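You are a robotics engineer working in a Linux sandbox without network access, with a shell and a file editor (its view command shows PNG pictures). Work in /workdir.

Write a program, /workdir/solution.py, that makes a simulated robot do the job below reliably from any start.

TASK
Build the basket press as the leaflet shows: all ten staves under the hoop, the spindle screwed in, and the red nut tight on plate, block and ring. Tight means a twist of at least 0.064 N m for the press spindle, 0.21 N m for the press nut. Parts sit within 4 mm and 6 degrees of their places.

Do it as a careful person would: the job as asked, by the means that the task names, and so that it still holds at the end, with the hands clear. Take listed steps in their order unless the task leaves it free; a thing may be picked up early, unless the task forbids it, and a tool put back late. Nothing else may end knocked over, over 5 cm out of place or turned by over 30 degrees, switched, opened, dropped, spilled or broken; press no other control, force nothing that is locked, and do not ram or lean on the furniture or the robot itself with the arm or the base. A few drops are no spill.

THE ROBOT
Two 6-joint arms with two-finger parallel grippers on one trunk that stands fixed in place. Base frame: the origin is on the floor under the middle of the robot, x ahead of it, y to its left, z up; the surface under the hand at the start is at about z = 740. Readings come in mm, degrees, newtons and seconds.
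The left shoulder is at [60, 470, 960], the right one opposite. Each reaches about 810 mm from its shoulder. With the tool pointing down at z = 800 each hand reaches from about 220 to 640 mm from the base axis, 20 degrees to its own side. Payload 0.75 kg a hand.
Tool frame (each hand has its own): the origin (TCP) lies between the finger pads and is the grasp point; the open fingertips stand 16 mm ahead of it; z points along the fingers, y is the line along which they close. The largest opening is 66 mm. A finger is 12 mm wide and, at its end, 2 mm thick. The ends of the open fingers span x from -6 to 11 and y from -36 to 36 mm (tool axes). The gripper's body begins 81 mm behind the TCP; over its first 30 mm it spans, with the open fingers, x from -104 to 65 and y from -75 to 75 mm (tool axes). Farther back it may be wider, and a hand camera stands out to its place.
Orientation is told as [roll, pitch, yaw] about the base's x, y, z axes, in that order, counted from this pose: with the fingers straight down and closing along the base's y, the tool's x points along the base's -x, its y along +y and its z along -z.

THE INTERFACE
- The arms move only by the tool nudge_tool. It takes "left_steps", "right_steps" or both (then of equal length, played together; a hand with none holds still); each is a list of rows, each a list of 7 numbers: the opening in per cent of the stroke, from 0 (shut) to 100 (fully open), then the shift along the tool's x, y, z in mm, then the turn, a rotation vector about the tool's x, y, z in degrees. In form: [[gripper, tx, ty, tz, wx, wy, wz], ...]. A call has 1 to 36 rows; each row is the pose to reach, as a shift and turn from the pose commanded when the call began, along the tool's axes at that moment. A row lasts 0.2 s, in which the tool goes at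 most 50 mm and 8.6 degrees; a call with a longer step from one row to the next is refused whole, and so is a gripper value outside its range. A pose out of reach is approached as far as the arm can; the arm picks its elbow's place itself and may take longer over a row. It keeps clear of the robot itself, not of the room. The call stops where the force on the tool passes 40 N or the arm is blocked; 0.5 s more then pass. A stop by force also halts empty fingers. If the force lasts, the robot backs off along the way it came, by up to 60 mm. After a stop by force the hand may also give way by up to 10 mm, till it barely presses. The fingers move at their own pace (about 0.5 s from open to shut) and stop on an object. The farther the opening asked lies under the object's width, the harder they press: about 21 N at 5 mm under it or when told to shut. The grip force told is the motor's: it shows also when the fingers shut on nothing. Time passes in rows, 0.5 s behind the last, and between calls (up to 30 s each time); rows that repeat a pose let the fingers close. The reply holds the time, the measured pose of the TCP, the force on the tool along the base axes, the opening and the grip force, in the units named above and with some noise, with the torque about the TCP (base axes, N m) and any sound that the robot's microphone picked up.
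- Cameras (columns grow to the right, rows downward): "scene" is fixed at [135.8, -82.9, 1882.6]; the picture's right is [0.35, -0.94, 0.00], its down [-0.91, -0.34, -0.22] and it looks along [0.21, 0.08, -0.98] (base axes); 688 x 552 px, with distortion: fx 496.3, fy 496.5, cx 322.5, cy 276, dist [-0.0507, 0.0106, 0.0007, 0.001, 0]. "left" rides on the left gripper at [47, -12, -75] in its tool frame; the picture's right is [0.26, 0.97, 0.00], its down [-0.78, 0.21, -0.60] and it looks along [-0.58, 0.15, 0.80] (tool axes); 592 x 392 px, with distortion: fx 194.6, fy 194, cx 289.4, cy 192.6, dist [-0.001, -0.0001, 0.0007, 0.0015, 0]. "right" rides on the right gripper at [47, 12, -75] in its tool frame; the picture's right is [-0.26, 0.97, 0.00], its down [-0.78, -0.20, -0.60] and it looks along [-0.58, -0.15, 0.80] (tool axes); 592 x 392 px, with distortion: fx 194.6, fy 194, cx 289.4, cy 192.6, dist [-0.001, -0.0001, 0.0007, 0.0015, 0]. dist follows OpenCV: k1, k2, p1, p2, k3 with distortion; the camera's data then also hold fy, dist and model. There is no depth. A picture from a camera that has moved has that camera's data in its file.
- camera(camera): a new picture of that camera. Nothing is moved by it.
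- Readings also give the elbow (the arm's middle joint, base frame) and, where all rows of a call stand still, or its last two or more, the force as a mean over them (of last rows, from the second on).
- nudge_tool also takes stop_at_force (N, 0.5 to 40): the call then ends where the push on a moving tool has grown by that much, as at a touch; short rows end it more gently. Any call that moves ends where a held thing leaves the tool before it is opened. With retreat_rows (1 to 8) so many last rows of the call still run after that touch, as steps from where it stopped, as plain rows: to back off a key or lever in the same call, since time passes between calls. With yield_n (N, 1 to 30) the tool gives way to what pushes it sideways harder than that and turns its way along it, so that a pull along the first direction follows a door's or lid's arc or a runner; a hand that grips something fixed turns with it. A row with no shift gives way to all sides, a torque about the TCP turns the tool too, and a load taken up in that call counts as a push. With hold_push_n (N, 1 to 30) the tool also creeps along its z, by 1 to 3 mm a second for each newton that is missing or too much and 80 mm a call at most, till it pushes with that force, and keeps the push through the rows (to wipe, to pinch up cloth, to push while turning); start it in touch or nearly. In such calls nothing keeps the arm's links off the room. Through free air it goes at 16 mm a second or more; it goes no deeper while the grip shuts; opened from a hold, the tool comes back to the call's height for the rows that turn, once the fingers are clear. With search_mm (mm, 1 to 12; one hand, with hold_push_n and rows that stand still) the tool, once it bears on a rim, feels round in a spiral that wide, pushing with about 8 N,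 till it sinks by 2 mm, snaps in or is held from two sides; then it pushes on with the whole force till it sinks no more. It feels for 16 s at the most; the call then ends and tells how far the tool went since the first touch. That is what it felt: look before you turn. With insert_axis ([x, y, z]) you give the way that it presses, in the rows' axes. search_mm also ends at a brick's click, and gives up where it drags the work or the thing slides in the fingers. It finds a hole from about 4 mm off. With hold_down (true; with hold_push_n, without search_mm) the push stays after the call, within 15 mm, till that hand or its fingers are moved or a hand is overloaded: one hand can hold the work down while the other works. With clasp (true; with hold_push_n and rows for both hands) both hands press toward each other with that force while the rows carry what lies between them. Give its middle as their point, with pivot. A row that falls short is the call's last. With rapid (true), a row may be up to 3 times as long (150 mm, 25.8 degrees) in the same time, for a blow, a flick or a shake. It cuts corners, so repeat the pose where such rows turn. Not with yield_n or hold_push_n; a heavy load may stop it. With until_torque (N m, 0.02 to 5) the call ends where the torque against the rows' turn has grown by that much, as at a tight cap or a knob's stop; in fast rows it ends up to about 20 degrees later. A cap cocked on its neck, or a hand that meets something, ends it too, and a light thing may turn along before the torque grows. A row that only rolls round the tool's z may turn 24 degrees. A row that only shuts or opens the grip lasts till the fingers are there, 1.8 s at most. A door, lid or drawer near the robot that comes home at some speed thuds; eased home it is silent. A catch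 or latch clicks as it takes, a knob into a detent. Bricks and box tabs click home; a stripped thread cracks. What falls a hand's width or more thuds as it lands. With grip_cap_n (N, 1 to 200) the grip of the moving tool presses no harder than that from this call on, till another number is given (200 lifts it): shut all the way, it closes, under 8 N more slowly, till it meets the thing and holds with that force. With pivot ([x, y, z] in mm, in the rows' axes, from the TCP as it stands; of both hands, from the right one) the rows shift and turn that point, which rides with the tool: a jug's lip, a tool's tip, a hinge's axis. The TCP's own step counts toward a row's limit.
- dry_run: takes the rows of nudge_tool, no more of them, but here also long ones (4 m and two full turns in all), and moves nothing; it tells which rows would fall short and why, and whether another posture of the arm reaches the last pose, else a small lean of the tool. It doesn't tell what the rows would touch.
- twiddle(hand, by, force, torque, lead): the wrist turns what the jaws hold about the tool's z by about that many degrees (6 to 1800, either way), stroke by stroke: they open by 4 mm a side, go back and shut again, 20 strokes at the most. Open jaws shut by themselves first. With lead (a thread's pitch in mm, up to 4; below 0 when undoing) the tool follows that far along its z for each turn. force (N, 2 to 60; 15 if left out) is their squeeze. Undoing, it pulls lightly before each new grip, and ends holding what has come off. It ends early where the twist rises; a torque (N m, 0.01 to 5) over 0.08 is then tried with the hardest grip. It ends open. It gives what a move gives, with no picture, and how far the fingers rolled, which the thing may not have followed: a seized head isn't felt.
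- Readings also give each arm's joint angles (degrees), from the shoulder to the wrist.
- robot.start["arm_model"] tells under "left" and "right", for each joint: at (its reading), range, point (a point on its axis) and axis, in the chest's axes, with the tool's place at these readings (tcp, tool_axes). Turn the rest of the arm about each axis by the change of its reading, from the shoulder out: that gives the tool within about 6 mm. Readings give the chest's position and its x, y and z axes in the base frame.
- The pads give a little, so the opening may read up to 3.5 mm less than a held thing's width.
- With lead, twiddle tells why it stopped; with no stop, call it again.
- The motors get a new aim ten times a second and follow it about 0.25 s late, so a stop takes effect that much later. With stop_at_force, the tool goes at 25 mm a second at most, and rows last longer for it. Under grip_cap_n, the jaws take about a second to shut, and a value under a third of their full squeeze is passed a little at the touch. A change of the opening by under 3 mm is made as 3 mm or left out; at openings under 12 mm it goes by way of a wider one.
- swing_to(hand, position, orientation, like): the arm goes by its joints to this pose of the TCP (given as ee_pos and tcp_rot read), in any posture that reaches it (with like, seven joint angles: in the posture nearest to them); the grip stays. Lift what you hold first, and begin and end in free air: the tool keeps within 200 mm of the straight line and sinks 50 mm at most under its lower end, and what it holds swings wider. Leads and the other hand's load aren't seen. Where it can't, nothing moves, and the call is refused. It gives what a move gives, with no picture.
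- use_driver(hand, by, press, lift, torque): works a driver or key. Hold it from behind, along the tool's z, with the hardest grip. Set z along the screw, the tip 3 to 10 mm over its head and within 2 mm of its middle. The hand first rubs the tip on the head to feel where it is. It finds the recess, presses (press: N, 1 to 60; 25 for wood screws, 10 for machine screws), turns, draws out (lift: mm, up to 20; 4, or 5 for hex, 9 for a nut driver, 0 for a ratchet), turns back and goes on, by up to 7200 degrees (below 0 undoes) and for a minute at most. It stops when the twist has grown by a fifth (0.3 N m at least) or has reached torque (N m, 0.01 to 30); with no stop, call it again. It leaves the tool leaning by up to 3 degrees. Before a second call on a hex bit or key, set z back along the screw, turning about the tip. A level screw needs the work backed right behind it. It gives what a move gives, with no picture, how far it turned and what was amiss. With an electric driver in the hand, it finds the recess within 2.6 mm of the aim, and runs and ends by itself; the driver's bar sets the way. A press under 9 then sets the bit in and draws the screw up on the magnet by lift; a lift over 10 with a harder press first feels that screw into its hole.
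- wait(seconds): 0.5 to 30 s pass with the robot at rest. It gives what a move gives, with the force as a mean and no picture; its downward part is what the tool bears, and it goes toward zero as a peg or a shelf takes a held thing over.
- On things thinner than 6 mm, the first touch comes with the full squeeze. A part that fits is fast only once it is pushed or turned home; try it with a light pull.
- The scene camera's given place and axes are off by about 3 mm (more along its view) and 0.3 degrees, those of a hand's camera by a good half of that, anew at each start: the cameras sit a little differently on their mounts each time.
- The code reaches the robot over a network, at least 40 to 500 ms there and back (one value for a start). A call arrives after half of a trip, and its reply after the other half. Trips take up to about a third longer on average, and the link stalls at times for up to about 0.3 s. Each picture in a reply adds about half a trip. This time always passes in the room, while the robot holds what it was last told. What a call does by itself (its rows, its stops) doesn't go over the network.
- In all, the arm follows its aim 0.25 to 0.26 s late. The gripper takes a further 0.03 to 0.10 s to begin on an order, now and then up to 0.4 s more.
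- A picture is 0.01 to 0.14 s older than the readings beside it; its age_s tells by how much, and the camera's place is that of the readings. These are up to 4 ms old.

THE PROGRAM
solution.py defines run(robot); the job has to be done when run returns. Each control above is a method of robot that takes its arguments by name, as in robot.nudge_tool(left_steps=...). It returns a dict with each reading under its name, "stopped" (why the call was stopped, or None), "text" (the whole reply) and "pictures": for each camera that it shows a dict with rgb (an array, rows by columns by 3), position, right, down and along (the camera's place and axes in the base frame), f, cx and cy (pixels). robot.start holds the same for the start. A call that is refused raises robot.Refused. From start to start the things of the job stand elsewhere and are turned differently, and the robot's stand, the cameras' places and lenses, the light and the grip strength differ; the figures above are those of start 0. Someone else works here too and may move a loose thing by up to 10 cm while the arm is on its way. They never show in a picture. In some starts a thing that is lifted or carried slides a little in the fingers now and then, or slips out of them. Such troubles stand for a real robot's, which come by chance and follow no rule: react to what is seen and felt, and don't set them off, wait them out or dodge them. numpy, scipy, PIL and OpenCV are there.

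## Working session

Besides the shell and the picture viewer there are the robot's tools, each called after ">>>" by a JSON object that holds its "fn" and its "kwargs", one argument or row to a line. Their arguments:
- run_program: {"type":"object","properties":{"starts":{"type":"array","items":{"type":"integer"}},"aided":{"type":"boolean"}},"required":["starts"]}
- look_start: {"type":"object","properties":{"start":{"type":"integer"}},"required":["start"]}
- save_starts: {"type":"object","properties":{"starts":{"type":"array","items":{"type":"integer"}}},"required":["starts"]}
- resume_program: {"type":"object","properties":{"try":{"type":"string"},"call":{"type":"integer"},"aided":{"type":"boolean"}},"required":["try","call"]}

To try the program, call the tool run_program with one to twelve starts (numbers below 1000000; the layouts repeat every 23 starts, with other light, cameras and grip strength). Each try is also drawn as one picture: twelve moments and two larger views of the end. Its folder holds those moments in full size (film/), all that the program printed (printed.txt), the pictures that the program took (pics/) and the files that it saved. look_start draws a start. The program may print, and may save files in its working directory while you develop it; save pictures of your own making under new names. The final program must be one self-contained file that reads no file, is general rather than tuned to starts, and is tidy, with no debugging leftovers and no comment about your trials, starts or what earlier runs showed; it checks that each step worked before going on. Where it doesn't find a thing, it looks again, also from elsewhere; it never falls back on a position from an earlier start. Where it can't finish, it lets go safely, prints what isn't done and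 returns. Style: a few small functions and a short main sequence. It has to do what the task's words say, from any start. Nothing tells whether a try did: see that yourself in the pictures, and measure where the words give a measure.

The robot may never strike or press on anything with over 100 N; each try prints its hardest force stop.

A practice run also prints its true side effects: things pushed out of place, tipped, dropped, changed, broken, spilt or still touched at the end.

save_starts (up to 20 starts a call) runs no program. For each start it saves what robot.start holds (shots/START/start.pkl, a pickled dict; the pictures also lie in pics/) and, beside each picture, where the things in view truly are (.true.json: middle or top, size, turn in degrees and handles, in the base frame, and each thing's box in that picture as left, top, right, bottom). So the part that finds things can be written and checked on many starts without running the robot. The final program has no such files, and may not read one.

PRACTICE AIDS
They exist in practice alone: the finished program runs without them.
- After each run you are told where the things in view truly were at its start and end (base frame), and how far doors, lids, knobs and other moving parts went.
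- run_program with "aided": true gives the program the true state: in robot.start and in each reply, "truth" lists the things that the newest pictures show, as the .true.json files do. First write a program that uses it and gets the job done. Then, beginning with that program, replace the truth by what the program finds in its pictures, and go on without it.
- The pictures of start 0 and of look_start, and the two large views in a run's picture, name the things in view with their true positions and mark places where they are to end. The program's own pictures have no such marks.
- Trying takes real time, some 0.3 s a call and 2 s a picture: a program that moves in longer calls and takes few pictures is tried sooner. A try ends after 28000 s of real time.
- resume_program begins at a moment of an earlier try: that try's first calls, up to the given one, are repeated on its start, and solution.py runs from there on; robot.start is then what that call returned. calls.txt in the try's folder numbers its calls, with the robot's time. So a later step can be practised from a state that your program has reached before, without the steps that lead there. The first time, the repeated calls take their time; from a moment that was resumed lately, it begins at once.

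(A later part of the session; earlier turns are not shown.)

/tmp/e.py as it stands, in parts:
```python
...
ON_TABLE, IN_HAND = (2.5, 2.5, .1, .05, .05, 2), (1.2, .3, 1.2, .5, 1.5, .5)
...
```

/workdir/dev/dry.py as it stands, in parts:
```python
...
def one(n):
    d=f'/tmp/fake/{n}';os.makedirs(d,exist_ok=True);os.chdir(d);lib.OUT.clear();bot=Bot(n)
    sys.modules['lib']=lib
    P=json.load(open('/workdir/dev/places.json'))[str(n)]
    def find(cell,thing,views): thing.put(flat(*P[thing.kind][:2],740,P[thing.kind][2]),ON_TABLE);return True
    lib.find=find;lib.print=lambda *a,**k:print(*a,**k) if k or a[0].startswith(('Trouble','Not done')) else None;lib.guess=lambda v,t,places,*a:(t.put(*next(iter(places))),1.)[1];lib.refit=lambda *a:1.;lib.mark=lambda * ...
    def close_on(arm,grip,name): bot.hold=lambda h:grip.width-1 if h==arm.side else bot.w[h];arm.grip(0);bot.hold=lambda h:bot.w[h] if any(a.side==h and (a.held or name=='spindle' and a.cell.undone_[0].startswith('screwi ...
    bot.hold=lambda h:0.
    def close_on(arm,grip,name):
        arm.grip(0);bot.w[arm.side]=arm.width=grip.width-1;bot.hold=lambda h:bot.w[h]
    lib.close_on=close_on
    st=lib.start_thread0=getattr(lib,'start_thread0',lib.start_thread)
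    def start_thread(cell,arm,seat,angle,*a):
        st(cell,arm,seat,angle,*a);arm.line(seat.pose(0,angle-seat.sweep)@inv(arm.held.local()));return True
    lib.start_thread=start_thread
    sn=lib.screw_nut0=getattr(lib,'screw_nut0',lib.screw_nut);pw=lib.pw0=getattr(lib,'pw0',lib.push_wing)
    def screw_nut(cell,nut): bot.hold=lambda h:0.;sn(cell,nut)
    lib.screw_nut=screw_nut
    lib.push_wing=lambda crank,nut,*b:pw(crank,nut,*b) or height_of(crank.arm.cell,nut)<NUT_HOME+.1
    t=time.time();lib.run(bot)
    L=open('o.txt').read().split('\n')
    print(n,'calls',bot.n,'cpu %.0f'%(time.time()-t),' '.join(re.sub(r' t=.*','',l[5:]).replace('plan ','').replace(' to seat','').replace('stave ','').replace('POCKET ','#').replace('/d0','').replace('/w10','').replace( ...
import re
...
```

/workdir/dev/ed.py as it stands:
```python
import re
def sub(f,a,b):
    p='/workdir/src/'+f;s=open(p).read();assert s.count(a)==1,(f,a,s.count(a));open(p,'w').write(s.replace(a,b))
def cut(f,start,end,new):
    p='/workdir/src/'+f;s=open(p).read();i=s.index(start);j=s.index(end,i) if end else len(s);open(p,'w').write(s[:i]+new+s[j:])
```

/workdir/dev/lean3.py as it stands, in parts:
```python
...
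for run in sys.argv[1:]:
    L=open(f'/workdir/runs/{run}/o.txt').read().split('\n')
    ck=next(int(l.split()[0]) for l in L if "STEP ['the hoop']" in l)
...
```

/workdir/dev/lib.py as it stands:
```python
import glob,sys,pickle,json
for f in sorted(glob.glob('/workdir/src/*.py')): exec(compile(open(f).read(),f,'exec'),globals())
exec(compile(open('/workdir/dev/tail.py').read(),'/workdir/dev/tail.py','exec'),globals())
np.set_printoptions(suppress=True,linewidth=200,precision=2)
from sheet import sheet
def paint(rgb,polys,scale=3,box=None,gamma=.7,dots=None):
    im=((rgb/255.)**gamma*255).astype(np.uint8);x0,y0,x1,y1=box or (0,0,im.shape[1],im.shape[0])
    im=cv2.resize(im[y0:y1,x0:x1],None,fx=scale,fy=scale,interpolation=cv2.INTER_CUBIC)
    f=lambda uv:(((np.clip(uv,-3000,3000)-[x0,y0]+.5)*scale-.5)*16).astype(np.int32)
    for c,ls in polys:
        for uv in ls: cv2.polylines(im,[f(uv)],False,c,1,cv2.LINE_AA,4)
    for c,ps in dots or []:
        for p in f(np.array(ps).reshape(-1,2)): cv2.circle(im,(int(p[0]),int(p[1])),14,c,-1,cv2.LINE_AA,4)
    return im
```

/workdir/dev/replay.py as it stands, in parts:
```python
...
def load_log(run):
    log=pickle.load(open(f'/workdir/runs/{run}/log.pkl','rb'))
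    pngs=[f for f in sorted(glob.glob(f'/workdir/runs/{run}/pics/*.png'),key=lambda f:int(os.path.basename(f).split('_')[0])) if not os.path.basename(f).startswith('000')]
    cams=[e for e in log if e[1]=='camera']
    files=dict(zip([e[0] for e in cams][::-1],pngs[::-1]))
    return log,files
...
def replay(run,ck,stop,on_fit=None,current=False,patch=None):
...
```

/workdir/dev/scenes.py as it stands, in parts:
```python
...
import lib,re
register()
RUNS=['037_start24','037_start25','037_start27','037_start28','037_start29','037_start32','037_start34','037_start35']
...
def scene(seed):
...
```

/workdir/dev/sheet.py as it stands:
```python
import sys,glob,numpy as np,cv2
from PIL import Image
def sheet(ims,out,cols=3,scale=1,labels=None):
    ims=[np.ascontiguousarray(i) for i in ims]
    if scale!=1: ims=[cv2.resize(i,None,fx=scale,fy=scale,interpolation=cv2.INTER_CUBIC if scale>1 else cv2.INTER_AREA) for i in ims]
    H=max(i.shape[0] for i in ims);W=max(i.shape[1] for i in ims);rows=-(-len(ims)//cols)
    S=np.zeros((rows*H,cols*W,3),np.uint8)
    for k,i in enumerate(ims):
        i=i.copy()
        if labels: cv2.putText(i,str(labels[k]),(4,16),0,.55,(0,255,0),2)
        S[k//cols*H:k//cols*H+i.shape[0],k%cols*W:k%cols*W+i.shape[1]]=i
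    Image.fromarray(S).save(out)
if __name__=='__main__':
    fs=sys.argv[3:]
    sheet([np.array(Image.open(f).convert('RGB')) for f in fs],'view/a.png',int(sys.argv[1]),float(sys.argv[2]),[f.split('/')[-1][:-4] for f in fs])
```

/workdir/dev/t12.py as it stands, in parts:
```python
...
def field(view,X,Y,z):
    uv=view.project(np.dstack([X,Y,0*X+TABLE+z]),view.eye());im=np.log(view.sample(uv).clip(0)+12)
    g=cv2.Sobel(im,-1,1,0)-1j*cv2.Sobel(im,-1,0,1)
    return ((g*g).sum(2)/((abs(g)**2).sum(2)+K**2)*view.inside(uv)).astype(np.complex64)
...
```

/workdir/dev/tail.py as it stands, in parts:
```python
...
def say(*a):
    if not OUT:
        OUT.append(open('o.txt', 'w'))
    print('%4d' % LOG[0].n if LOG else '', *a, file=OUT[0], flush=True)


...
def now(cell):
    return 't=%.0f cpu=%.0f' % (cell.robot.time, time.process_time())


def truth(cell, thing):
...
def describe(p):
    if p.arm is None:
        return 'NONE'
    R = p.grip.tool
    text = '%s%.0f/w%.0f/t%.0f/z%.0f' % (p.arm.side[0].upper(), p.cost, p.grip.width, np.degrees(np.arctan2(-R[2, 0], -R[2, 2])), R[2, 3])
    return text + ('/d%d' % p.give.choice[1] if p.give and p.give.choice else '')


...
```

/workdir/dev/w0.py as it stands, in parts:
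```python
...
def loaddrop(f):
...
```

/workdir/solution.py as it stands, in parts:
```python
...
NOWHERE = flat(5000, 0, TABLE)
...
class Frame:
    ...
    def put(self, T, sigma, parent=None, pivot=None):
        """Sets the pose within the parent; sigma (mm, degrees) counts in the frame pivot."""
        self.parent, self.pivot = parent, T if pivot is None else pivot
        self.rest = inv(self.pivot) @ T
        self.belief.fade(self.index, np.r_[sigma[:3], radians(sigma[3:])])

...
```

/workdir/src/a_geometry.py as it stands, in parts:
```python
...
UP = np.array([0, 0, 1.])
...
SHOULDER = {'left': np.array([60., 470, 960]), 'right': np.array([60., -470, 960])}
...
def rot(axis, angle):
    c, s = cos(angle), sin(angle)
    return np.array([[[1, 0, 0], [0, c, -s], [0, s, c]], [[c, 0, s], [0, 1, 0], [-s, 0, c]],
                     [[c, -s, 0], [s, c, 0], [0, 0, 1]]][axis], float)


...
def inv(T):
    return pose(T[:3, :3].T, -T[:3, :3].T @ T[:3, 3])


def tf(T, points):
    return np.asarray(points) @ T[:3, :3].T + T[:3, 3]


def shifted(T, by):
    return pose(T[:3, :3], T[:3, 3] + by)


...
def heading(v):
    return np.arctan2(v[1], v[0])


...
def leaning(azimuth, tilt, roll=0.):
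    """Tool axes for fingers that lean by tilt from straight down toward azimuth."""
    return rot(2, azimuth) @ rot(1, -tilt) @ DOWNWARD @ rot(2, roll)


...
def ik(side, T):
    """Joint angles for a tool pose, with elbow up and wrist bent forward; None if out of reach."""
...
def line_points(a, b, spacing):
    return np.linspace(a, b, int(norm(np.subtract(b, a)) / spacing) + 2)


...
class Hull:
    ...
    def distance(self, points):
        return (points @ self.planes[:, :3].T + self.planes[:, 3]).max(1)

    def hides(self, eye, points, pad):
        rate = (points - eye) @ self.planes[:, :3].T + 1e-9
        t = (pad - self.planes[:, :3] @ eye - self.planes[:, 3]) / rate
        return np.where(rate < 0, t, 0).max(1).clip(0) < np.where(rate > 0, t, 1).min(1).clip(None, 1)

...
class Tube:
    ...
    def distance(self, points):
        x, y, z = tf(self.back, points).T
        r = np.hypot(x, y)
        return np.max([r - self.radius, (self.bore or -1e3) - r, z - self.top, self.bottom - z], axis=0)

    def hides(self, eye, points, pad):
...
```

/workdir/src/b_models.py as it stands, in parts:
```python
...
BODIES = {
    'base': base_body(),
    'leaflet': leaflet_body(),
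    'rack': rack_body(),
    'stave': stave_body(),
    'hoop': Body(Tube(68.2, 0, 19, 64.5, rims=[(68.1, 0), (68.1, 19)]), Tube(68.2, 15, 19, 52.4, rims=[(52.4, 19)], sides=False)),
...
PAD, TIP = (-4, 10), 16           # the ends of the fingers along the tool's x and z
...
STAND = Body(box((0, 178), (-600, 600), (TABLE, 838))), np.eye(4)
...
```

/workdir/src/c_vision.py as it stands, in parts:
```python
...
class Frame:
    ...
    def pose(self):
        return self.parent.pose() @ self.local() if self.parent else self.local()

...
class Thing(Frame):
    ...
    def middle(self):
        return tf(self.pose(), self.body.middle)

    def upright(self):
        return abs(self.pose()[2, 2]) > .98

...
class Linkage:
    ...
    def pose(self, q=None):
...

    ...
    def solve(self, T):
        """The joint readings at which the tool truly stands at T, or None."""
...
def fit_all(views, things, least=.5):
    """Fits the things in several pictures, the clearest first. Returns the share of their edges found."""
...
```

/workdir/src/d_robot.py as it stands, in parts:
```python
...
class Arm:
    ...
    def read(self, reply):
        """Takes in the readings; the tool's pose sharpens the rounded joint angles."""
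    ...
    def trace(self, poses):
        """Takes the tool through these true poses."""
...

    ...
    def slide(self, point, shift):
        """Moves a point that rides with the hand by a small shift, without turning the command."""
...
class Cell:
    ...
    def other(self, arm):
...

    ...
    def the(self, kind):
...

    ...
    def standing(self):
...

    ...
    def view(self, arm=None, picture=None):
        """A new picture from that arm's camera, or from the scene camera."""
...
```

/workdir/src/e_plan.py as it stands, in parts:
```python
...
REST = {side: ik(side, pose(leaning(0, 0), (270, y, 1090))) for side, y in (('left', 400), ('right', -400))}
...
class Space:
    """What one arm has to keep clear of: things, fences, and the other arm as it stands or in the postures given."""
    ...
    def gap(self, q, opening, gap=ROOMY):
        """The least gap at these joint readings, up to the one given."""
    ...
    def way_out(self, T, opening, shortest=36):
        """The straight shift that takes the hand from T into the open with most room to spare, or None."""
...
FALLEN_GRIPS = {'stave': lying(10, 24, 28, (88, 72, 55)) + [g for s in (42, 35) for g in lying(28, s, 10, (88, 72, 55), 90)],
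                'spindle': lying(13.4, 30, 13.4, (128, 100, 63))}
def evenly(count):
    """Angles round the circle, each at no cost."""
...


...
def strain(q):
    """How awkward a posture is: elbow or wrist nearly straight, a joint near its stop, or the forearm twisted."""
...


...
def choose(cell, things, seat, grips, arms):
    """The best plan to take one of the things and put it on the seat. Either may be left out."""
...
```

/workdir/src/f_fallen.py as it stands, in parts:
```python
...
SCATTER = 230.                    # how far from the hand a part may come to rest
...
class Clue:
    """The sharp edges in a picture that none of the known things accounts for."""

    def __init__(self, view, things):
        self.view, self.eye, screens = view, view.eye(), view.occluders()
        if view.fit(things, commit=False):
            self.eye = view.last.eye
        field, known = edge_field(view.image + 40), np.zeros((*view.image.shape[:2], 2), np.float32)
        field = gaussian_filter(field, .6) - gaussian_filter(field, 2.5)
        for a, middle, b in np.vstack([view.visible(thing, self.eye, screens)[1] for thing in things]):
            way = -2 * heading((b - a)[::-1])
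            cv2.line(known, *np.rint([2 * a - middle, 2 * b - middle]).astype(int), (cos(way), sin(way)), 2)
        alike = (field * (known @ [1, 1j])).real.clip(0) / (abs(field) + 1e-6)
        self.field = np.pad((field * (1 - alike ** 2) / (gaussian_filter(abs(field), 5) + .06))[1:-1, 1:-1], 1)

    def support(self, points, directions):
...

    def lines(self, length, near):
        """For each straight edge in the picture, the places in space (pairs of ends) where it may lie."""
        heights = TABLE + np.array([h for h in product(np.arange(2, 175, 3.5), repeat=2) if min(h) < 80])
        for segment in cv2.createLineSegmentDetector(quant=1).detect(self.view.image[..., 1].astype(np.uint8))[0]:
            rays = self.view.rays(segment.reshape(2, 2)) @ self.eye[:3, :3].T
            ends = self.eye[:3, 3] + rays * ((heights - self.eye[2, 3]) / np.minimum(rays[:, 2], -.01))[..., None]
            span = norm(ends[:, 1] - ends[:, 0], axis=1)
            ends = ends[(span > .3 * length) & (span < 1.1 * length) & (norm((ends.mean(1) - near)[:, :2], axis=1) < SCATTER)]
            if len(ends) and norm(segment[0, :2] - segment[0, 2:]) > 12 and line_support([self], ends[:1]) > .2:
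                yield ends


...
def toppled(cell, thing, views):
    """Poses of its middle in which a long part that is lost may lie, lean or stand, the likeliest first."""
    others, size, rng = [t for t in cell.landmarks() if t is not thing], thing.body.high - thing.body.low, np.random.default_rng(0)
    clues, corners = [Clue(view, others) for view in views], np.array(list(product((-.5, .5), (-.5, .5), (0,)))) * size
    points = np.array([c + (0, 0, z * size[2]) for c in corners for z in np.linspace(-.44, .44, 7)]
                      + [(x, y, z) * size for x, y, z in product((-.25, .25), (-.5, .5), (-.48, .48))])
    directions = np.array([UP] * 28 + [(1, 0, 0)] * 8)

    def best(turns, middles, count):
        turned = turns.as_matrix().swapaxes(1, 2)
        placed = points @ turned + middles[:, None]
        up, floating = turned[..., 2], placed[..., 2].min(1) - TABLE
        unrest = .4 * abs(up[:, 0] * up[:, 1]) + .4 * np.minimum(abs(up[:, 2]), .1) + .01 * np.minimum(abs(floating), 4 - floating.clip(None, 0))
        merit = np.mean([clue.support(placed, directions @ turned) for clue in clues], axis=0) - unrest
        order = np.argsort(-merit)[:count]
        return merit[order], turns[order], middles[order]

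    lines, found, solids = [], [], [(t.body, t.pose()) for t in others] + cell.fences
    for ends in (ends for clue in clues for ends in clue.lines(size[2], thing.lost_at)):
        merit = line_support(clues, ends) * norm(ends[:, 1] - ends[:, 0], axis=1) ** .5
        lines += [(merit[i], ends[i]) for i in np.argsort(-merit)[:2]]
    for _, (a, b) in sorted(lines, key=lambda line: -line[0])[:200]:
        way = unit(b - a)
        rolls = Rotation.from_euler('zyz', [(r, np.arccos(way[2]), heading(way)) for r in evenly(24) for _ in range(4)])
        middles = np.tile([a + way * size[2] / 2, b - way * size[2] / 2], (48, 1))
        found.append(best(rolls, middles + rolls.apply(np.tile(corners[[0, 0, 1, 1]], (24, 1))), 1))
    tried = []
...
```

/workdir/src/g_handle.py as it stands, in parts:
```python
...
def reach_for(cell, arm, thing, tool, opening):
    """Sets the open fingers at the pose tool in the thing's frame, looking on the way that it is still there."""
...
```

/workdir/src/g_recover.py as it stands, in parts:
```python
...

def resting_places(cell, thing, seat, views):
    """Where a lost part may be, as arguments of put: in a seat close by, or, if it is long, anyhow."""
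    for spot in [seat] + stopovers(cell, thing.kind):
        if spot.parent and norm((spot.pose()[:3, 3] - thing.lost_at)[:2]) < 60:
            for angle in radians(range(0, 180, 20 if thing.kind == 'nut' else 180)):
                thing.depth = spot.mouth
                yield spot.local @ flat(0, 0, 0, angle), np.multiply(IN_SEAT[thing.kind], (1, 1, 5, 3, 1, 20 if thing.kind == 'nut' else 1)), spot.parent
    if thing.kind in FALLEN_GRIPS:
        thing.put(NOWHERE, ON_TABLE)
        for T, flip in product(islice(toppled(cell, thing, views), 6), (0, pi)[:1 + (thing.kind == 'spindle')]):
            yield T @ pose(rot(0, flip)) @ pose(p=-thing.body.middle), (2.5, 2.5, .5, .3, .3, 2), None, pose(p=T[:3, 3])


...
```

View /tmp/a.png

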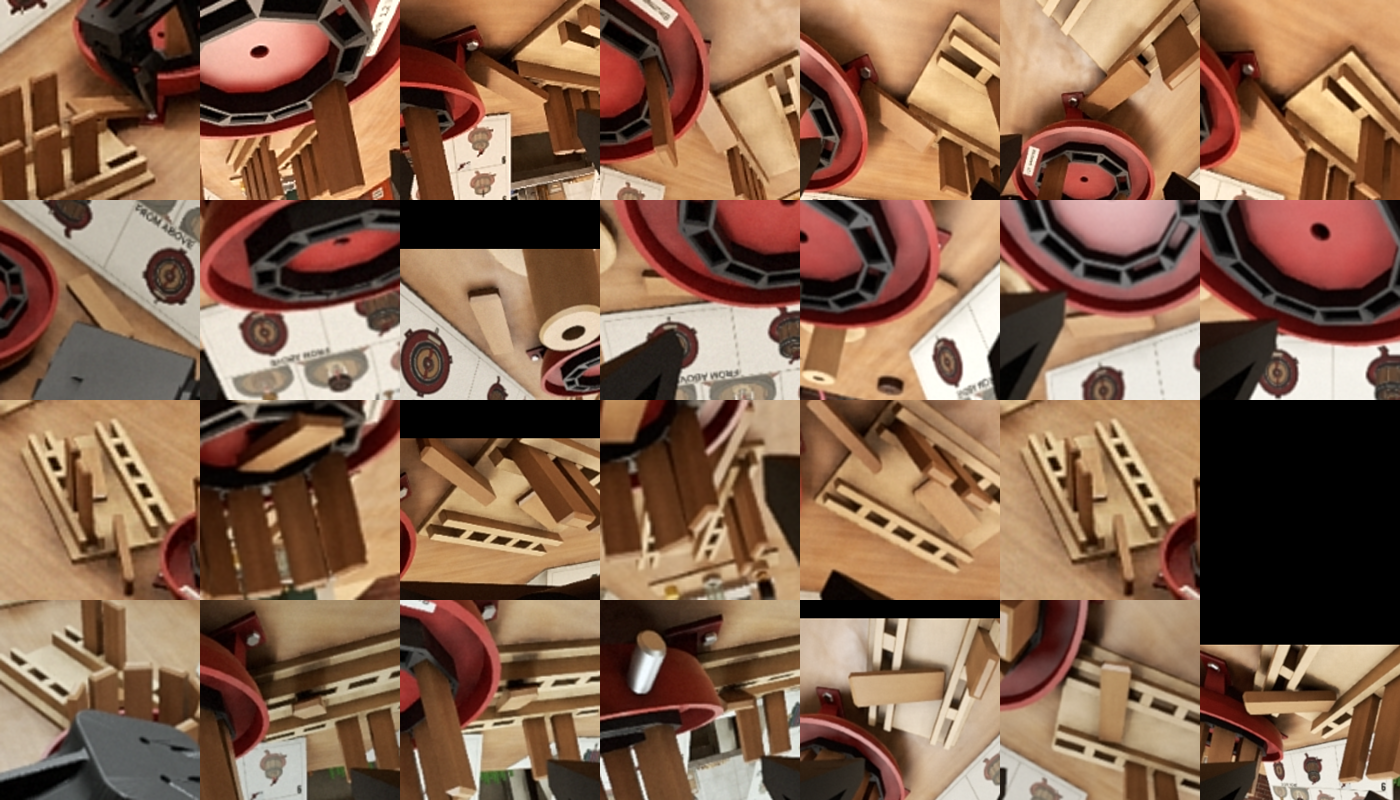

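```bash
cd /workdir; cat dev/replay.py; grep -l toppled dev/*.py; head -3 dev/w[0-4].py | cut -c1-200
```

```text
"""Replays a logged try offline. replay(run, ck, stop) -> module namespace, cell; hooks: on_fit(ns,cell,views,things,share)"""
import sys,os,glob,pickle,re,numpy as np,cv2
from PIL import Image
sys.path.insert(0,'/workdir/dev')
from sheet import sheet
class Stop(BaseException): pass
class Refused(Exception): pass
def load_log(run):
    log=pickle.load(open(f'/workdir/runs/{run}/log.pkl','rb'))
    pngs=[f for f in sorted(glob.glob(f'/workdir/runs/{run}/pics/*.png'),key=lambda f:int(os.path.basename(f).split('_')[0])) if not os.path.basename(f).startswith('000')]
    cams=[e for e in log if e[1]=='camera']
    files=dict(zip([e[0] for e in cams][::-1],pngs[::-1]))
    return log,files
class Replay:
    Refused=Refused
    def __init__(s,run,ck,stop):
        s.log,s.files=load_log(run);s.stop=stop
        s.start=pickle.load(open(f'/workdir/runs/{run}/start.pkl','rb'))
        s.i=next(i for i,e in enumerate(s.log) if e[0]>ck or 'refused' in e[3] and e[0]==ck)
    def __getattr__(s,name):
        if name=='adopt': raise AttributeError
        def call(**k):
            if s.i>=len(s.log): raise Stop
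            n,nm,kw,r=s.log[s.i]
            if n>s.stop: raise Stop
            if nm!=name: print('DIVERGED at',n,nm,name);raise Stop
            s.i+=1
            if 'refused' in r: raise Refused(r['refused'])
            r=dict(r)
            if name=='camera': r['pictures']={c:{**p,'rgb':np.array(Image.open(s.files[n]).convert('RGB'))} for c,p in r['pictures'].items()}
            return r
        return call
def replay(run,ck,stop,on_fit=None,current=False,patch=None):
    os.makedirs('/tmp/replay',exist_ok=True);os.chdir('/tmp/replay')
    if current:
        import build;src=build.source()
    else: src=open(f'/workdir/runs/{run}/solution.py').read()
    src=re.sub(r'\nRESUME = .*','\nRESUME = %r'%((run,ck),) if ck else '\nRESUME = None',src)
    if not os.path.exists(f'/workdir/runs/{run}/ck%04d.pkl'%ck): print('no checkpoint')
    ns={'__name__':'prog'};exec(compile(src,'solution.py','exec'),ns);box=[]
    res=ns['resumed']
    def resumed(c,u):
        c,u=res(c,u);box.append(c);return c,u
    ns['resumed']=resumed;ns['mark']=lambda *a:''
    if on_fit:
        refit=ns['refit']
        def hooked(views,things,*a,**k):
            share=refit(views,things,*a,**k);on_fit(ns,box[0],views,things,share);return share
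        ns['refit']=hooked
    if patch: patch(ns)
    ns['Log'].save=lambda s:None
    try: ns['run'](Replay(run,ck,stop))
    except Stop: pass
    os.chdir('/workdir')
    return ns,box[0]
def paint(rgb,polys,scale=3,box=None,gamma=.7,dots=None):
    im=((rgb/255.)**gamma*255).astype(np.uint8);x0,y0,x1,y1=box or (0,0,im.shape[1],im.shape[0])
    im=cv2.resize(im[y0:y1,x0:x1],None,fx=scale,fy=scale,interpolation=cv2.INTER_CUBIC)
    f=lambda uv:(((np.clip(uv,-3000,3000)-[x0,y0]+.5)*scale-.5)*16).astype(np.int32)
    for c,ls in polys:
        for uv in ls: cv2.polylines(im,[f(uv)],False,c,1,cv2.LINE_AA,4)
    return im
def overlay(v,things,size=None,out=520,bare=False):
    C=v.eye();L=[];sc=v.occluders()
    for t in things: L+=list(v.visible(t,C,sc)[1])
    h,w=v.image.shape[:2]
    c=np.array(L)[:,1] if L else np.array([[0,0],[w,h]]);size=int(min(size or (c.max(0)-c.min(0)).max()+40,h));c=(c.min(0)+c.max(0))/2
    x0=int(np.clip(c[0]-size/2,0,w-size));y0=int(np.clip(c[1]-size/2,0,h-size))
    return paint(v.picture['rgb'],[] if bare else [((0,255,0),L)],out/size,(x0,y0,x0+size,y0+size),.8)
if __name__=='__main__':
    "replay.py RUN kind|all calls... : overlays after the fits"
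    run,kind,calls=sys.argv[1],sys.argv[2],[int(a) for a in sys.argv[3:]]
    ck=int(os.environ.get("CK",-1));ck=ck if ck>=0 else max(int(f[-8:-4]) for f in glob.glob(f'/workdir/runs/{run}/ck*.pkl') if int(f[-8:-4])<min(calls))
    ims={}
    def on_fit(ns,cell,views,things,share):
        for v in views:
            if v.tag[1] in calls and kind in ('all',things[0].kind):
                ims[v.tag[1]]=overlay(v,cell.things if kind=='all' else things,size=int(os.environ.get('SIZE',0)),out=int(os.environ.get('OUT',520)))
    replay(run,ck,max(calls)+1,on_fit)
    sheet(list(ims.values()),'/workdir/view/a.png',min(3,len(ims)),labels=list(ims))
dev/w1.py
dev/w2.py
dev/w3.py
==> dev/w0.py <==
import lib
from lib import *
Fit.__new__.__defaults__=(None,)

==> dev/w1.py <==
from w0 import *
k,n=map(int,sys.argv[1:3]);lib.say=lambda *a:None
for f in FILES[k::n]:

==> dev/w2.py <==
from w0 import *
f=[f for f in FILES if sys.argv[1] in f.replace('/drop0',':')][0];cell,views,thing,target,lost,mode=loaddrop(f);print(f,lost,target);lib.say=lambda *a:None
Ts=list(islice(toppled(cell,thing,views,target),3));ims=[]

==> dev/w3.py <==
"save the fitted poses of all lost staves that toppled finds"
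from w0 import *
k,n=map(int,sys.argv[1:3]);lib.say=lambda *a:None

==> dev/w4.py <==
"can the planner stand the fallen staves up?"
from w0 import *
k,n=map(int,sys.argv[1:3]);lib.say=lambda *a:None;seen=[]
```

```bash
cd /workdir; cat dev/w0.py dev/w1.py | cut -c1-260; grep -c searched runs/040_start*/o.txt runs/037_start25/o.txt
```

```text
import lib
from lib import *
Fit.__new__.__defaults__=(None,)
def loaddrop(f):
    m=sys.modules['prog']=types.ModuleType('prog');m.__dict__.update({k:v for k,v in vars(lib).items() if isinstance(v,type)})
    cell,views,thing,target,true,mode=pickle.load(open(f,'rb'))
    for v in views: v.image=cv2.GaussianBlur(v.picture['rgb'].astype(np.float32),(0,0),.6)
    base=[np.array(t['centre']) for t in true if 'oak' in t['name']]
    known=np.array([tf(t.pose(),t.body.middle) for t in cell.things if t.kind=='stave' and t.pose()[0,3]<2000])
    d=np.array([min(((k-b) for k in known),key=norm) for b in base]);off=np.median(d[norm(d,axis=1)<22],axis=0)
    lost=[(np.array(t['centre'])+off,t['yaw'],t['tilt']) for t in true if 'oak' in t['name'] and (norm(known-off-t['centre'],axis=1).min()>14 or t['tilt']>8)]
    return cell,views,thing,target,lost,mode
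FILES=sorted(glob.glob('/workdir/runs/036_start*/drop*.pkl'))
if __name__=='__main__':
    ims=[]
    for f in FILES[3::4][:4]:
        cell,views,thing,target,lost,mode=loaddrop(f)
        for v in views[:5]:
            c=v.project(target,v.eye());s=90 if v is views[0] else 130;h,w=v.image.shape[:2]
            x0,y0=int(np.clip(c[0]-s,0,w-2*s)),int(np.clip(c[1]-s,0,h-2*s))
            ims.append(cv2.resize(v.picture['rgb'][y0:y0+2*s,x0:x0+2*s],(330,330),interpolation=cv2.INTER_CUBIC))
        print(f[-30:],len(views),[(c.round().tolist(),y,t) for c,y,t in lost])
    sheet(ims,'/workdir/view/a.png',5)
from w0 import *
k,n=map(int,sys.argv[1:3]);lib.say=lambda *a:None
for f in FILES[k::n]:
    cell,views,thing,target,lost,mode=loaddrop(f);t0=time.time();out=[];b=cell.belief;x,P=b.x,b.P
    for T in islice(toppled(cell,thing,views,target),5):
        b.x,b.P=x,P;c=tf(T,thing.body.middle);thing.put(T,(2,2,4,2,2,8),None,pose(T[:3,:3],c));s=fit_all(views,[thing]);T=thing.pose();c2=tf(T,thing.body.middle)
        l=min(lost,key=lambda l:norm(c2-l[0]));d=norm(c2-l[0])
        out.append('%.1f/%.2f'%(thing.merit,s)+('*(%.0f,%.0f,%.0f|z%.0f r%.0f t%.0f)'%(*(c2-l[0]),l[0][2]-740,np.degrees(np.arccos(abs(T[2,1]))),np.degrees(np.arccos(abs(T[2,2])))) if d<9 else '/%.0f'%d));thing.put(NOWHERE,ON_TABLE)
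    print(f[-15:-4].replace('/drop0',':'),len(views),[(int(norm((l[0]-target)[:2])),l[2]) for l in lost],' '.join(out),'%.0fs'%(time.time()-t0),flush=True)
runs/040_start36/o.txt:5
runs/040_start37/o.txt:5
runs/040_start38/o.txt:5
runs/040_start40/o.txt:5
runs/040_start41/o.txt:15
runs/040_start42/o.txt:1
runs/040_start43/o.txt:6
runs/040_start45/o.txt:0
runs/037_start25/o.txt:3
```

```bash
cd /workdir; export OMP_NUM_THREADS=1 OPENBLAS_NUM_THREADS=1; mkdir -p dev/lost; cat > dev/grab.py <<'EOF'
"grab.py RUN...: saves the state at each first look of a search for a stave"
from replay import *
for run in sys.argv[1:]:
    L=open(f'/workdir/runs/{run}/o.txt').read().split('\n');last=None;todo=[]
    for l in L:
        if l[5:].startswith('TROUBLE'): last=int(l.split()[0]),l
        if 'searched' in l and last:
            if 'stave slipped' in last[1] or 'left the tool' in last[1]: todo.append((last[0],int(l.split()[0])))
            last=None
    for ck,n in todo:
        def patch(ns):
            def places(cell,thing,seat,views):
                if thing.kind=='stave':
                    robot,cell.robot=cell.robot,None;ns['register']()
                    for v in views: v.image=None;v.last=None
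                    true=[t for e in load_log(run)[0] if ck<e[0]<=n and e[1]=='camera' for t in e[3].get('truth') or [] if 'oak' in t['name']]
                    true=list({tuple(t['centre']):t for t in true}.values())
                    pickle.dump((cell,views,thing,seat,true,'slip'),open(f'/workdir/dev/lost/{run[-2:]}_{n}.pkl','wb'));print(run,ck,n,len(views),flush=True)
                raise Stop
            ns['resting_places']=places
        replay(run,ck,n+1,patch=patch)
EOF
(python3 dev/grab.py 040_start36 040_start37 040_start40 040_start42 > /tmp/g1.txt 2>&1 &); python3 dev/grab.py 040_start41 040_start43 037_start25 2>&1 | tail -12; sleep 25; tail -12 /tmp/g1.txt
```

```text
040_start41 142 162 7
040_start41 310 331 7
040_start41 533 551 7
040_start43 54 74 7
040_start43 246 266 7
040_start43 283 302 7
040_start43 352 371 7
040_start43 404 422 7
Trouble with the other five staves: neither hand can bring the stave to its place.
037_start25 472 490 7
040_start36 65 85 7
040_start36 144 165 7
040_start36 280 300 7
040_start36 434 453 7
040_start36 530 552 7
040_start37 229 249 7
040_start37 406 427 7
040_start40 318 339 7
040_start40 460 481 7
040_start40 512 533 7
040_start42 59 78 7
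```

```bash
cd /workdir/dev; export OMP_NUM_THREADS=1 OPENBLAS_NUM_THREADS=1; cat > ws.py <<'EOF'
"search benchmark: ws.py k n [filter]"
from w0 import *
FILES=sorted(glob.glob('/workdir/dev/lost/*.pkl'))+FILES
def name(f): return f[-15:-4].replace('/drop0',':').split('/')[-1]
def load(f):
    cell,views,thing,seat,lost,mode=loaddrop(f)
    if mode!='slip':
        for t in cell.things: t.lost_at=None
        thing.lost_at=np.r_[seat[:2],780];seat=None
        if not hasattr(cell,'fences'): cell.fences=[]
    for t in cell.things: t.body=BODIES[t.kind]
    return cell,views,thing,seat,lost
if __name__=='__main__':
  k,n=map(int,sys.argv[1:3]);lib.say=lambda *a:None
  for f in [f for f in FILES if len(sys.argv)<4 or any(a in name(f) for a in sys.argv[3:])][k::n]:
    cell,views,thing,seat,lost=load(f);t0=time.time();out=[];b=cell.belief;x,P=b.x,b.P
    if not any(l[2]>8 for l in lost): continue
    thing.put(NOWHERE,ON_TABLE);x,P=b.x,b.P
    for T in islice(toppled(cell,thing,views),6):
        b.x,b.P=x,P;thing.put(T@pose(p=-thing.body.middle),(2.5,2.5,.5,.3,.3,2),None,pose(p=T[:3,3]));s=fit_all(views,[thing]);c2=thing.middle()
        l=min(lost,key=lambda l:norm(c2-l[0]));d=norm(c2-l[0])
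        out.append('%.0f/%.0f'%(100*thing.merit,100*s)+('*%.0f'%d if d<9 else '~' if d<40 else 'L' if c2[0]>690 else ''));thing.put(NOWHERE,ON_TABLE)
    print(name(f),[l[2] for l in lost if l[2]>8],' '.join(out),'%.0fs'%(time.time()-t0),flush=True)
EOF
(python3 ws.py 0 2 > /tmp/s1.txt 2>&1 &); timeout 560 python3 ws.py 1 2 > /tmp/s2.txt 2>&1; sleep 15; sort /tmp/s1.txt /tmp/s2.txt
```

```text
25_490 [90] 39/74*5 28/60~ 18/41 17/32 17/44 16/10 17s
36_165 [90] 25/38 25/31 25/31 22/42L 21/26 21/37 23s
36_300 [90, 90] 41/80*0 33/58~ 31/52~ 30/66~ 28/47L 25/46~ 19s
36_453 [90, 90] 25/70*2 16/71 15/11 15/38 14/32 13/36 17s
36_552 [90, 106] 35/73*2 18/29 17/22 16/40~ 15/24 15/16 17s
36_85 [103] 39/78*1 30/63~ 28/39L 27/45L 27/36L 23/33L 18s
37_249 [90] 36/70*2 31/55~ 23/53~ 22/52~ 19/29L 18/27L 20s
37_427 [90] 31/58*4 21/34~ 19/32L 18/44~ 17/25L 16/37~ 16s
40_339 [70] 26/67*3 21/36L 21/48L 20/44~ 19/39~ 19/32~ 17s
40_481 [90] 29/32L 27/40L 26/26L 22/17L 20/25L 20/67*4 16s
40_533 [90] 45/79*3 28/42L 25/19L 24/25 23/38 23/21 16s
41_162 [65] 30/50L 29/47L 26/41L 26/47L 24/57L 24/47L 18s
41_331 [20, 66] 39/67*4 30/59~ 29/51*5 28/57*5 26/48~ 25/35L 16s
41_551 [90, 67] 50/85*2 40/59~ 39/77*3 39/54~ 31/46 27/48*8 19s
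42_78 [90] 41/88*1 36/81*5 33/57~ 33/68~ 27/68~ 23/67~ 18s
43_266 [90] 18/74*2 17/41L 17/40L 15/15 15/35 15/26 17s
43_302 [90, 82] 41/75*0 32/48~ 29/74*3 23/46~ 23/38~ 21/40~ 17s
43_371 [90, 82, 77] 29/70*2 20/52 17/50~ 17/43 16/32 16/33L 19s
43_422 [90, 97, 82, 77] 17/78*1 16/50~ 16/33 16/28 15/42~ 15/28L 15s
47:075 [91] 37/41 36/35 34/31 31/66*3 30/35 27/46 9s
47:112 [91] 45/65*2 34/53~ 29/45~ 28/48~ 26/44~ 22/37 20s
47:141 [92] 29/40 29/26L 29/31~ 28/47 28/47*8 28/38 9s
50:087 [90] 31/45~ 27/31~ 26/48~ 22/40~ 21/39~ 21/38~ 17s
50:126 [90, 90] 52/76*3 37/50~ 22/35~ 21/25 20/32 17/44~ 17s
50:164 [95, 90, 90] 54/76*4 42/56*4 32/38~ 15s
50:196 [107, 95, 90, 90] 56/78*3 54/65*2 44/48*3 43/64~ 42/42~ 37/40~ 9s
54:077 [90] 41/80*2 36/67~ 31/27 27/40L 27/50 25/36 11s
54:106 [90, 97] 50/30~ 43/32 43/53~ 36/33L 33/30L 33/39L 9s
54:156 [90, 90, 97] 37/84*2 34/78*1 32/79*3 31/62~ 29/65~ 26/27~ 17s
57:091 [91] 29/81*2 24/48~ 23/31 22/24 22/44~ 21/49~ 8s
57:127 [91] 39/76*2 33/50L 26/40L 25/45L 25/47L 24/39L 18s
60:109 [90] 33/66*2 29/53~ 23/49~ 22/33 21/44 20/43 15s
60:144 [90, 90] 53/56*1 38/65~ 35/68~ 35/52~ 35/31~ 33/71*1 12s
60:173 [90, 21, 9, 90] 47/73*2 33/85*2 32/26L 32/67*2 30/69*8 30/52~ 10s
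64:084 [90] 34/73*3 33/39L 26/25 26/30 23/38L 19/27L 13s
64:120 [90] 36/25 35/46*2 33/38~ 32/31 31/34~ 31/51L 9s
64:152 [90] 48/63*3 47/51~ 46/45~ 35/46*5 35/51~ 29/38 8s
64:193 [90, 90] 47/87*3 36/87*4 36/73*2 27/46~ 25/44~ 25/44~ 18s
```

```bash
cd /workdir/dev; export OMP_NUM_THREADS=1 OPENBLAS_NUM_THREADS=1; cat > /tmp/e3.py <<'EOF'
import sys; sys.path.insert(0,'/workdir/dev')
from ed import *
sub('f_fallen.py',"""    def lines(self, length, near):
        \"\"\"For each straight edge in the picture, the places in space (pairs of ends) where it may lie.\"\"\"
""","""    def lines(self, length, near, leaflet):
        \"\"\"For each straight edge in the picture, the places (pairs of ends) off the leaflet where it may lie.\"\"\"
""")
sub('f_fallen.py',"""            span = norm(ends[:, 1] - ends[:, 0], axis=1)
            ends = ends[(span > .3 * length) & (span < 1.1 * length) & (norm((ends.mean(1) - near)[:, :2], axis=1) < SCATTER)]
""","""            span, middle = norm(ends[:, 1] - ends[:, 0], axis=1), ends.mean(1)
            clear = leaflet.body.solids[0].distance(tf(inv(leaflet.pose()), middle)) > 16
            ends = ends[(span > .3 * length) & (span < 1.1 * length) & (norm((middle - near)[:, :2], axis=1) < SCATTER) & clear]
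""")
sub('f_fallen.py',"clue.lines(size[2], thing.lost_at)","clue.lines(size[2], thing.lost_at, cell.the('leaflet'))")
EOF
python3 /tmp/e3.py; F="36_165 40_481 41_162 47:141 50:087 54:106 64:120 36_85 57:127 43_266"; (python3 ws.py 0 2 $F > /tmp/s1.txt 2>&1 &); timeout 560 python3 ws.py 1 2 $F > /tmp/s2.txt 2>&1; sleep 15; sort /tmp/s1.txt /tmp/s2.txt
```

```text
36_165 [90] 31/39 25/40 24/40 22/32 22/39L 21/24 17s
36_85 [103] 39/78*1 30/63~ 20/29L 18/37L 18/34L 16/33 18s
40_481 [90] 27/38L 27/33L 20/67*4 19/22L 18/34 17/22L 16s
41_162 [65] 29/47L 26/47L 25/37L 16/50 15/25 14/27L 21s
43_266 [90] 18/74*2 16/28 16/37 16/34 16/25 15/26 15s
47:141 [92] 32/50 29/31~ 29/42 29/49*8 28/39 26/45 9s
50:087 [90] 31/45~ 27/31~ 26/48~ 22/40~ 21/39~ 21/38~ 17s
54:106 [90, 97] 50/30~ 43/32 43/53~ 36/33L 33/35~ 32/29L 9s
57:127 [91] 39/77*2 25/36 25/49 22/78*3 20/35 20/33 16s
64:120 [90] 35/46*2 35/30 34/32~ 33/38~ 33/31 31/34~ 10s
```

```bash
cd /workdir/dev; export OMP_NUM_THREADS=1 OPENBLAS_NUM_THREADS=1; cp /tmp/src_bak_6/f_fallen.py ../src/f_fallen.py; cat > /tmp/e3.py <<'EOF'
import sys; sys.path.insert(0,'/workdir/dev')
from ed import *
sub('f_fallen.py',"""    def __init__(self, view, things):
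""","""    def __init__(self, view, things, leaflet):
""")
sub('f_fallen.py',"""        self.field = np.pad((field * (1 - alike ** 2) / (gaussian_filter(abs(field), 5) + .06))[1:-1, 1:-1], 1)
""","""        field *= (1 - alike ** 2) / (gaussian_filter(abs(field), 5) + .06)
        rays = view.rays(np.argwhere(np.ones(field.shape))[:, ::-1].astype(float))
        back = inv(leaflet.pose()) @ self.eye
        field[leaflet.body.solids[0].hides(back[:3, 3], tf(back, 2000 * rays), 4).reshape(field.shape)] = 0
        self.field = np.pad(field[1:-1, 1:-1], 1)
""")
sub('f_fallen.py',"Clue(view, others)","Clue(view, others, cell.the('leaflet'))")
sub('f_fallen.py','"""The sharp edges in a picture that none of the known things accounts for."""','"""The sharp edges in a picture that neither the known things nor the leaflet\'s drawings account for."""')
EOF
python3 /tmp/e3.py; F="36_165 40_481 41_162 47:141 50:087 54:106 64:120 36_85 57:127 43_266"; (python3 ws.py 0 2 $F > /tmp/s1.txt 2>&1 &); timeout 560 python3 ws.py 1 2 $F > /tmp/s2.txt 2>&1; sleep 15; sort /tmp/s1.txt /tmp/s2.txt
```

```text
36_165 [90] 22/68*3 13/22 12/13 12/32 11/20 10/36 18s
36_85 [103] 38/78*1 28/58~ 18/51~ 11/34 10/21 8/26 18s
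40_481 [90] 20/65*4 14/22 13/19 12/32 12/27 11/20 14s
41_162 [65] 13/36 13/29 12/32 11/36 9/26 9/35 18s
43_266 [90] 18/74*2 17/26 15/25 15/28 14/26 13/16 15s
47:141 [92] 29/42 28/35~ 28/46 27/38 26/53*7 26/25~ 9s
50:087 [90] 31/45~ 27/31~ 22/40~ 21/38~ 21/40~ 20/39~ 17s
54:106 [90, 97] 50/30~ 43/32 43/53~ 36/33L 31/63*6 27/44 9s
64:120 [90] 34/53*3 34/52~ 33/40~ 28/38~ 27/54~ 23/32L 9s
```

```bash
cd /workdir/dev; export OMP_NUM_THREADS=1 OPENBLAS_NUM_THREADS=1; cat > ../src/g_haul.py <<'EOF'
# ---------------------------------------------------------------- drawing a fallen part into the open

PRESS = 18.                       # how far under a part's top the fingertips are aimed to press on it


def hauls(cell, thing):
    """Straight shifts along the table that bring a lying part nearer and into the open, the most useful first."""
    solids = [(t.body, inv(t.pose())) for t in cell.standing() if t is not thing]
    solids += [(body, inv(T)) for body, T in [STAND, *cell.fences]]
    cloud, found = tf(thing.pose(), thing.body.cloud), []

    def room(by, limit):
        return min(body.distance(tf(back, cloud + by), limit) for body, back in solids)

    def worth(by):
        reach = min(norm((cloud.mean(0) + by - shoulder)[:2]) for shoulder in SHOULDER.values())
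        return room(by, 90) - .4 * max(reach - 400, 0)

    here, floor = worth(0), min(room(2 * UP, 2) - 2.5, -1)
    for angle in evenly(24):
        way = rot(2, heading(thing.pose()[:, 2]) + angle)[:, 0]
        for length in range(10, 301, 10):
            if room(length * way + 2 * UP, 2) < floor:
                break
            if length % 30 == 0:
                found.append((worth(length * way) - here - length / 20, length * way))
    return [by for gain, by in sorted(found, key=lambda haul: -haul[0]) if gain > 10]


def touches(space, thing):
    """Tool poses in which the shut fingertips rest on a lying part, the easiest first."""
    T, body, arm, found = thing.pose(), thing.body, space.arm, []
    rise = abs(T[2, :2]) @ body.high[:2] / norm(T[2, :2])
    for share, turn, tilt, roll in product((.5, .3, .7, .12, .88), range(-40, 41, 20), range(0, 51, 10), (0, 45, -45, 90, -90)):
        at = tf(T, share * body.high * UP) + rise * UP
        R = leaning(heading(at - SHOULDER[arm.side]) + radians(turn), radians(tilt), radians(roll))
        tool = pose(R, at - R @ (np.interp(R[2, 0], (-.1, .1), PAD[::-1]), 0, TIP))
        cost = strain(ik(arm.side, tool)) + 10 * abs(share - .5) + abs(roll) / 45
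        if cost < 25 and (q := arm.link.solve(tool)) is not None and space.gap(q, 0, 4) > 2.5:
            found.append((cost, tool))
    return [tool for _, tool in sorted(found, key=lambda touch: touch[0])]


def plan_haul(cell, thing):
    """The arm, and the tool poses through which it draws the part; None if that is of no use."""
    spaces = [Space(cell, arm, [REST[cell.other(arm).side]], [thing]) for arm in cell.arms]
    starts = [(space, tool) for space in spaces for tool in touches(space, thing)[:25]]
    for by, (space, tool) in product(hauls(cell, thing)[:40], starts):
        poses = [shifted(tool, step) for step in line_points(0 * by, by, 15)]
        postures = (space.arm.link.solve(T) for T in poses[::-1])
        if all(strain(q) < 25 and space.gap(q, 0, 4) > 2.5 for q in postures) and space.way_out(tool, 0) is not None:
            return space.arm, poses


def haul(cell, thing):
    """Presses the fingertips on a lying part and draws it along. Returns whether there was a way to."""
    plan = None if thing.lost_at is not None or thing.upright() else plan_haul(cell, thing)
    if plan:
        arm, poses = plan
        say('haul', arm.side, thing.middle(), poses[0][:3, 3], poses[0][:3, 2], poses[-1][:3, 3] - poses[0][:3, 3], now(cell))  #dbg
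        reach_for(cell, arm, thing, inv(thing.pose()) @ shifted(poses[0], 5 * UP), 0)
        start = arm.link.pose()[:3, 3]
        arm.slide(start, -(5 + PRESS) * UP)
        say('  pressed', arm.link.pose()[:3, 3] - start, arm.force, truth(cell, thing))  #dbg
        arm.trace([shifted(T, start - poses[0][:3, 3] - (5 + PRESS) * UP) for T in poses])
        moved = (arm.link.pose()[:3, 3] - start) * (1, 1, 0)
        thing.put(shifted(thing.pose(), moved), np.multiply(ON_TABLE, 2), None, pose(p=thing.middle() + moved))
        say('  drawn', arm.link.pose()[:3, 3] - start, arm.force, truth(cell, thing))  #dbg
        arm.slide(arm.link.pose()[:3, 3], 2 * PRESS * UP)
    return bool(plan)
EOF
cat > cov.py <<'EOF'
from scenes import *
lib.say=lambda *a:None
for seed in (map(int,sys.argv[2:]) if sys.argv[1]=='only' else range(int(sys.argv[1]),int(sys.argv[2]))):
    cell,thing,seat,name=scene(seed);t=time.process_time();out=[]
    for _ in range(4):
        a=choose(cell,[thing],None,FALLEN_GRIPS['stave'],cell.arms)
        if a.cost<15: break
        h=plan_haul(cell,thing)
        if not h: out.append('nohaul(%d)'%len(hauls(cell,thing)));break
        by=h[1][-1][:3,3]-h[1][0][:3,3];T=shifted(thing.pose(),by)
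        thing.put(T,ON_TABLE);out.append('%s>(%.0f,%.0f)'%(h[0].side[0],*thing.middle()[:2]))
    if out: print(name,*out,'| take',describe(a),'cpu %.0f'%(time.process_time()-t),flush=True)
EOF
(timeout 500 python3 cov.py 0 24 > /tmp/c1.txt 2>&1 &); timeout 500 python3 cov.py 24 48 > /tmp/c2.txt 2>&1; sleep 30; cat /tmp/c1.txt /tmp/c2.txt
```

```text
0 24/418 k7 flat (542,150) yaw 173 l>(274,183) | take L5/w28/t70/z94 cpu 4
1 25/218 k9 flat (675,158) yaw 106 nohaul(22) | take NONE cpu 1
3 28/523 k5 flat (601,106) yaw 24 nohaul(0) | take NONE cpu 2
4 29/296 k9 edge (605,144) yaw 11 nohaul(15) | take NONE cpu 2
5 32/330 k8 flat (668,200) yaw 89 nohaul(0) | take NONE cpu 2
6 34/226 k2 flat (590,39) yaw 145 nohaul(0) | take NONE cpu 1
8 24/388 k5 flat (403,16) yaw 158 l>(275,-151) | take R5/w28/t70/z94 cpu 6
12 29/261 k9 edge (652,216) yaw 61 nohaul(73) | take NONE cpu 2
14 34/118 k3 flat (424,-73) yaw 94 l>(289,125) | take L5/w28/t70/z94 cpu 6
19 28/277 k9 edge (608,132) yaw 23 nohaul(9) | take NONE cpu 3
20 29/407 k7 edge (654,163) yaw 36 l>(381,287) | take L0/w10/t70/z94 cpu 4
21 32/182 k1 edge (553,163) yaw 39 l>(496,184) | take L6/w10/t80/z92 cpu 7
23 35/45 k0 edge (631,63) yaw 164 nohaul(18) | take NONE cpu 1
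25 25/218 k9 flat (612,120) yaw 154 nohaul(0) | take NONE cpu 2
30 34/118 k3 flat (609,294) yaw 145 nohaul(38) | take NONE cpu 3
33 25/455 k5 flat (626,164) yaw 87 l>(653,250) nohaul(0) | take NONE cpu 4
35 28/133 k3 flat (631,359) yaw 115 nohaul(0) | take NONE cpu 3
37 32/120 k4 edge (624,149) yaw 47 l>(639,176) nohaul(0) | take NONE cpu 4
38 34/155 k4 flat (695,295) yaw 129 nohaul(90) | take NONE cpu 3
39 35/674 k6 flat (551,412) yaw 6 nohaul(45) | take NONE cpu 4
40 24/245 k9 flat (560,151) yaw 153 l>(453,205) | take L9/w28/t-80/z87 cpu 7
42 27/46 k0 flat (544,295) yaw 94 nohaul(24) | take NONE cpu 6
43 28/277 k9 edge (650,135) yaw 100 nohaul(6) | take NONE cpu 2
44 29/296 k9 edge (670,209) yaw 163 l>(378,142) | take L0/w10/t80/z92 cpu 4
46 34/267 k9 flat (620,6) yaw 135 nohaul(2) | take NONE cpu 1
47 35/158 k0 flat (644,106) yaw 79 nohaul(18) | take NONE cpu 1
```

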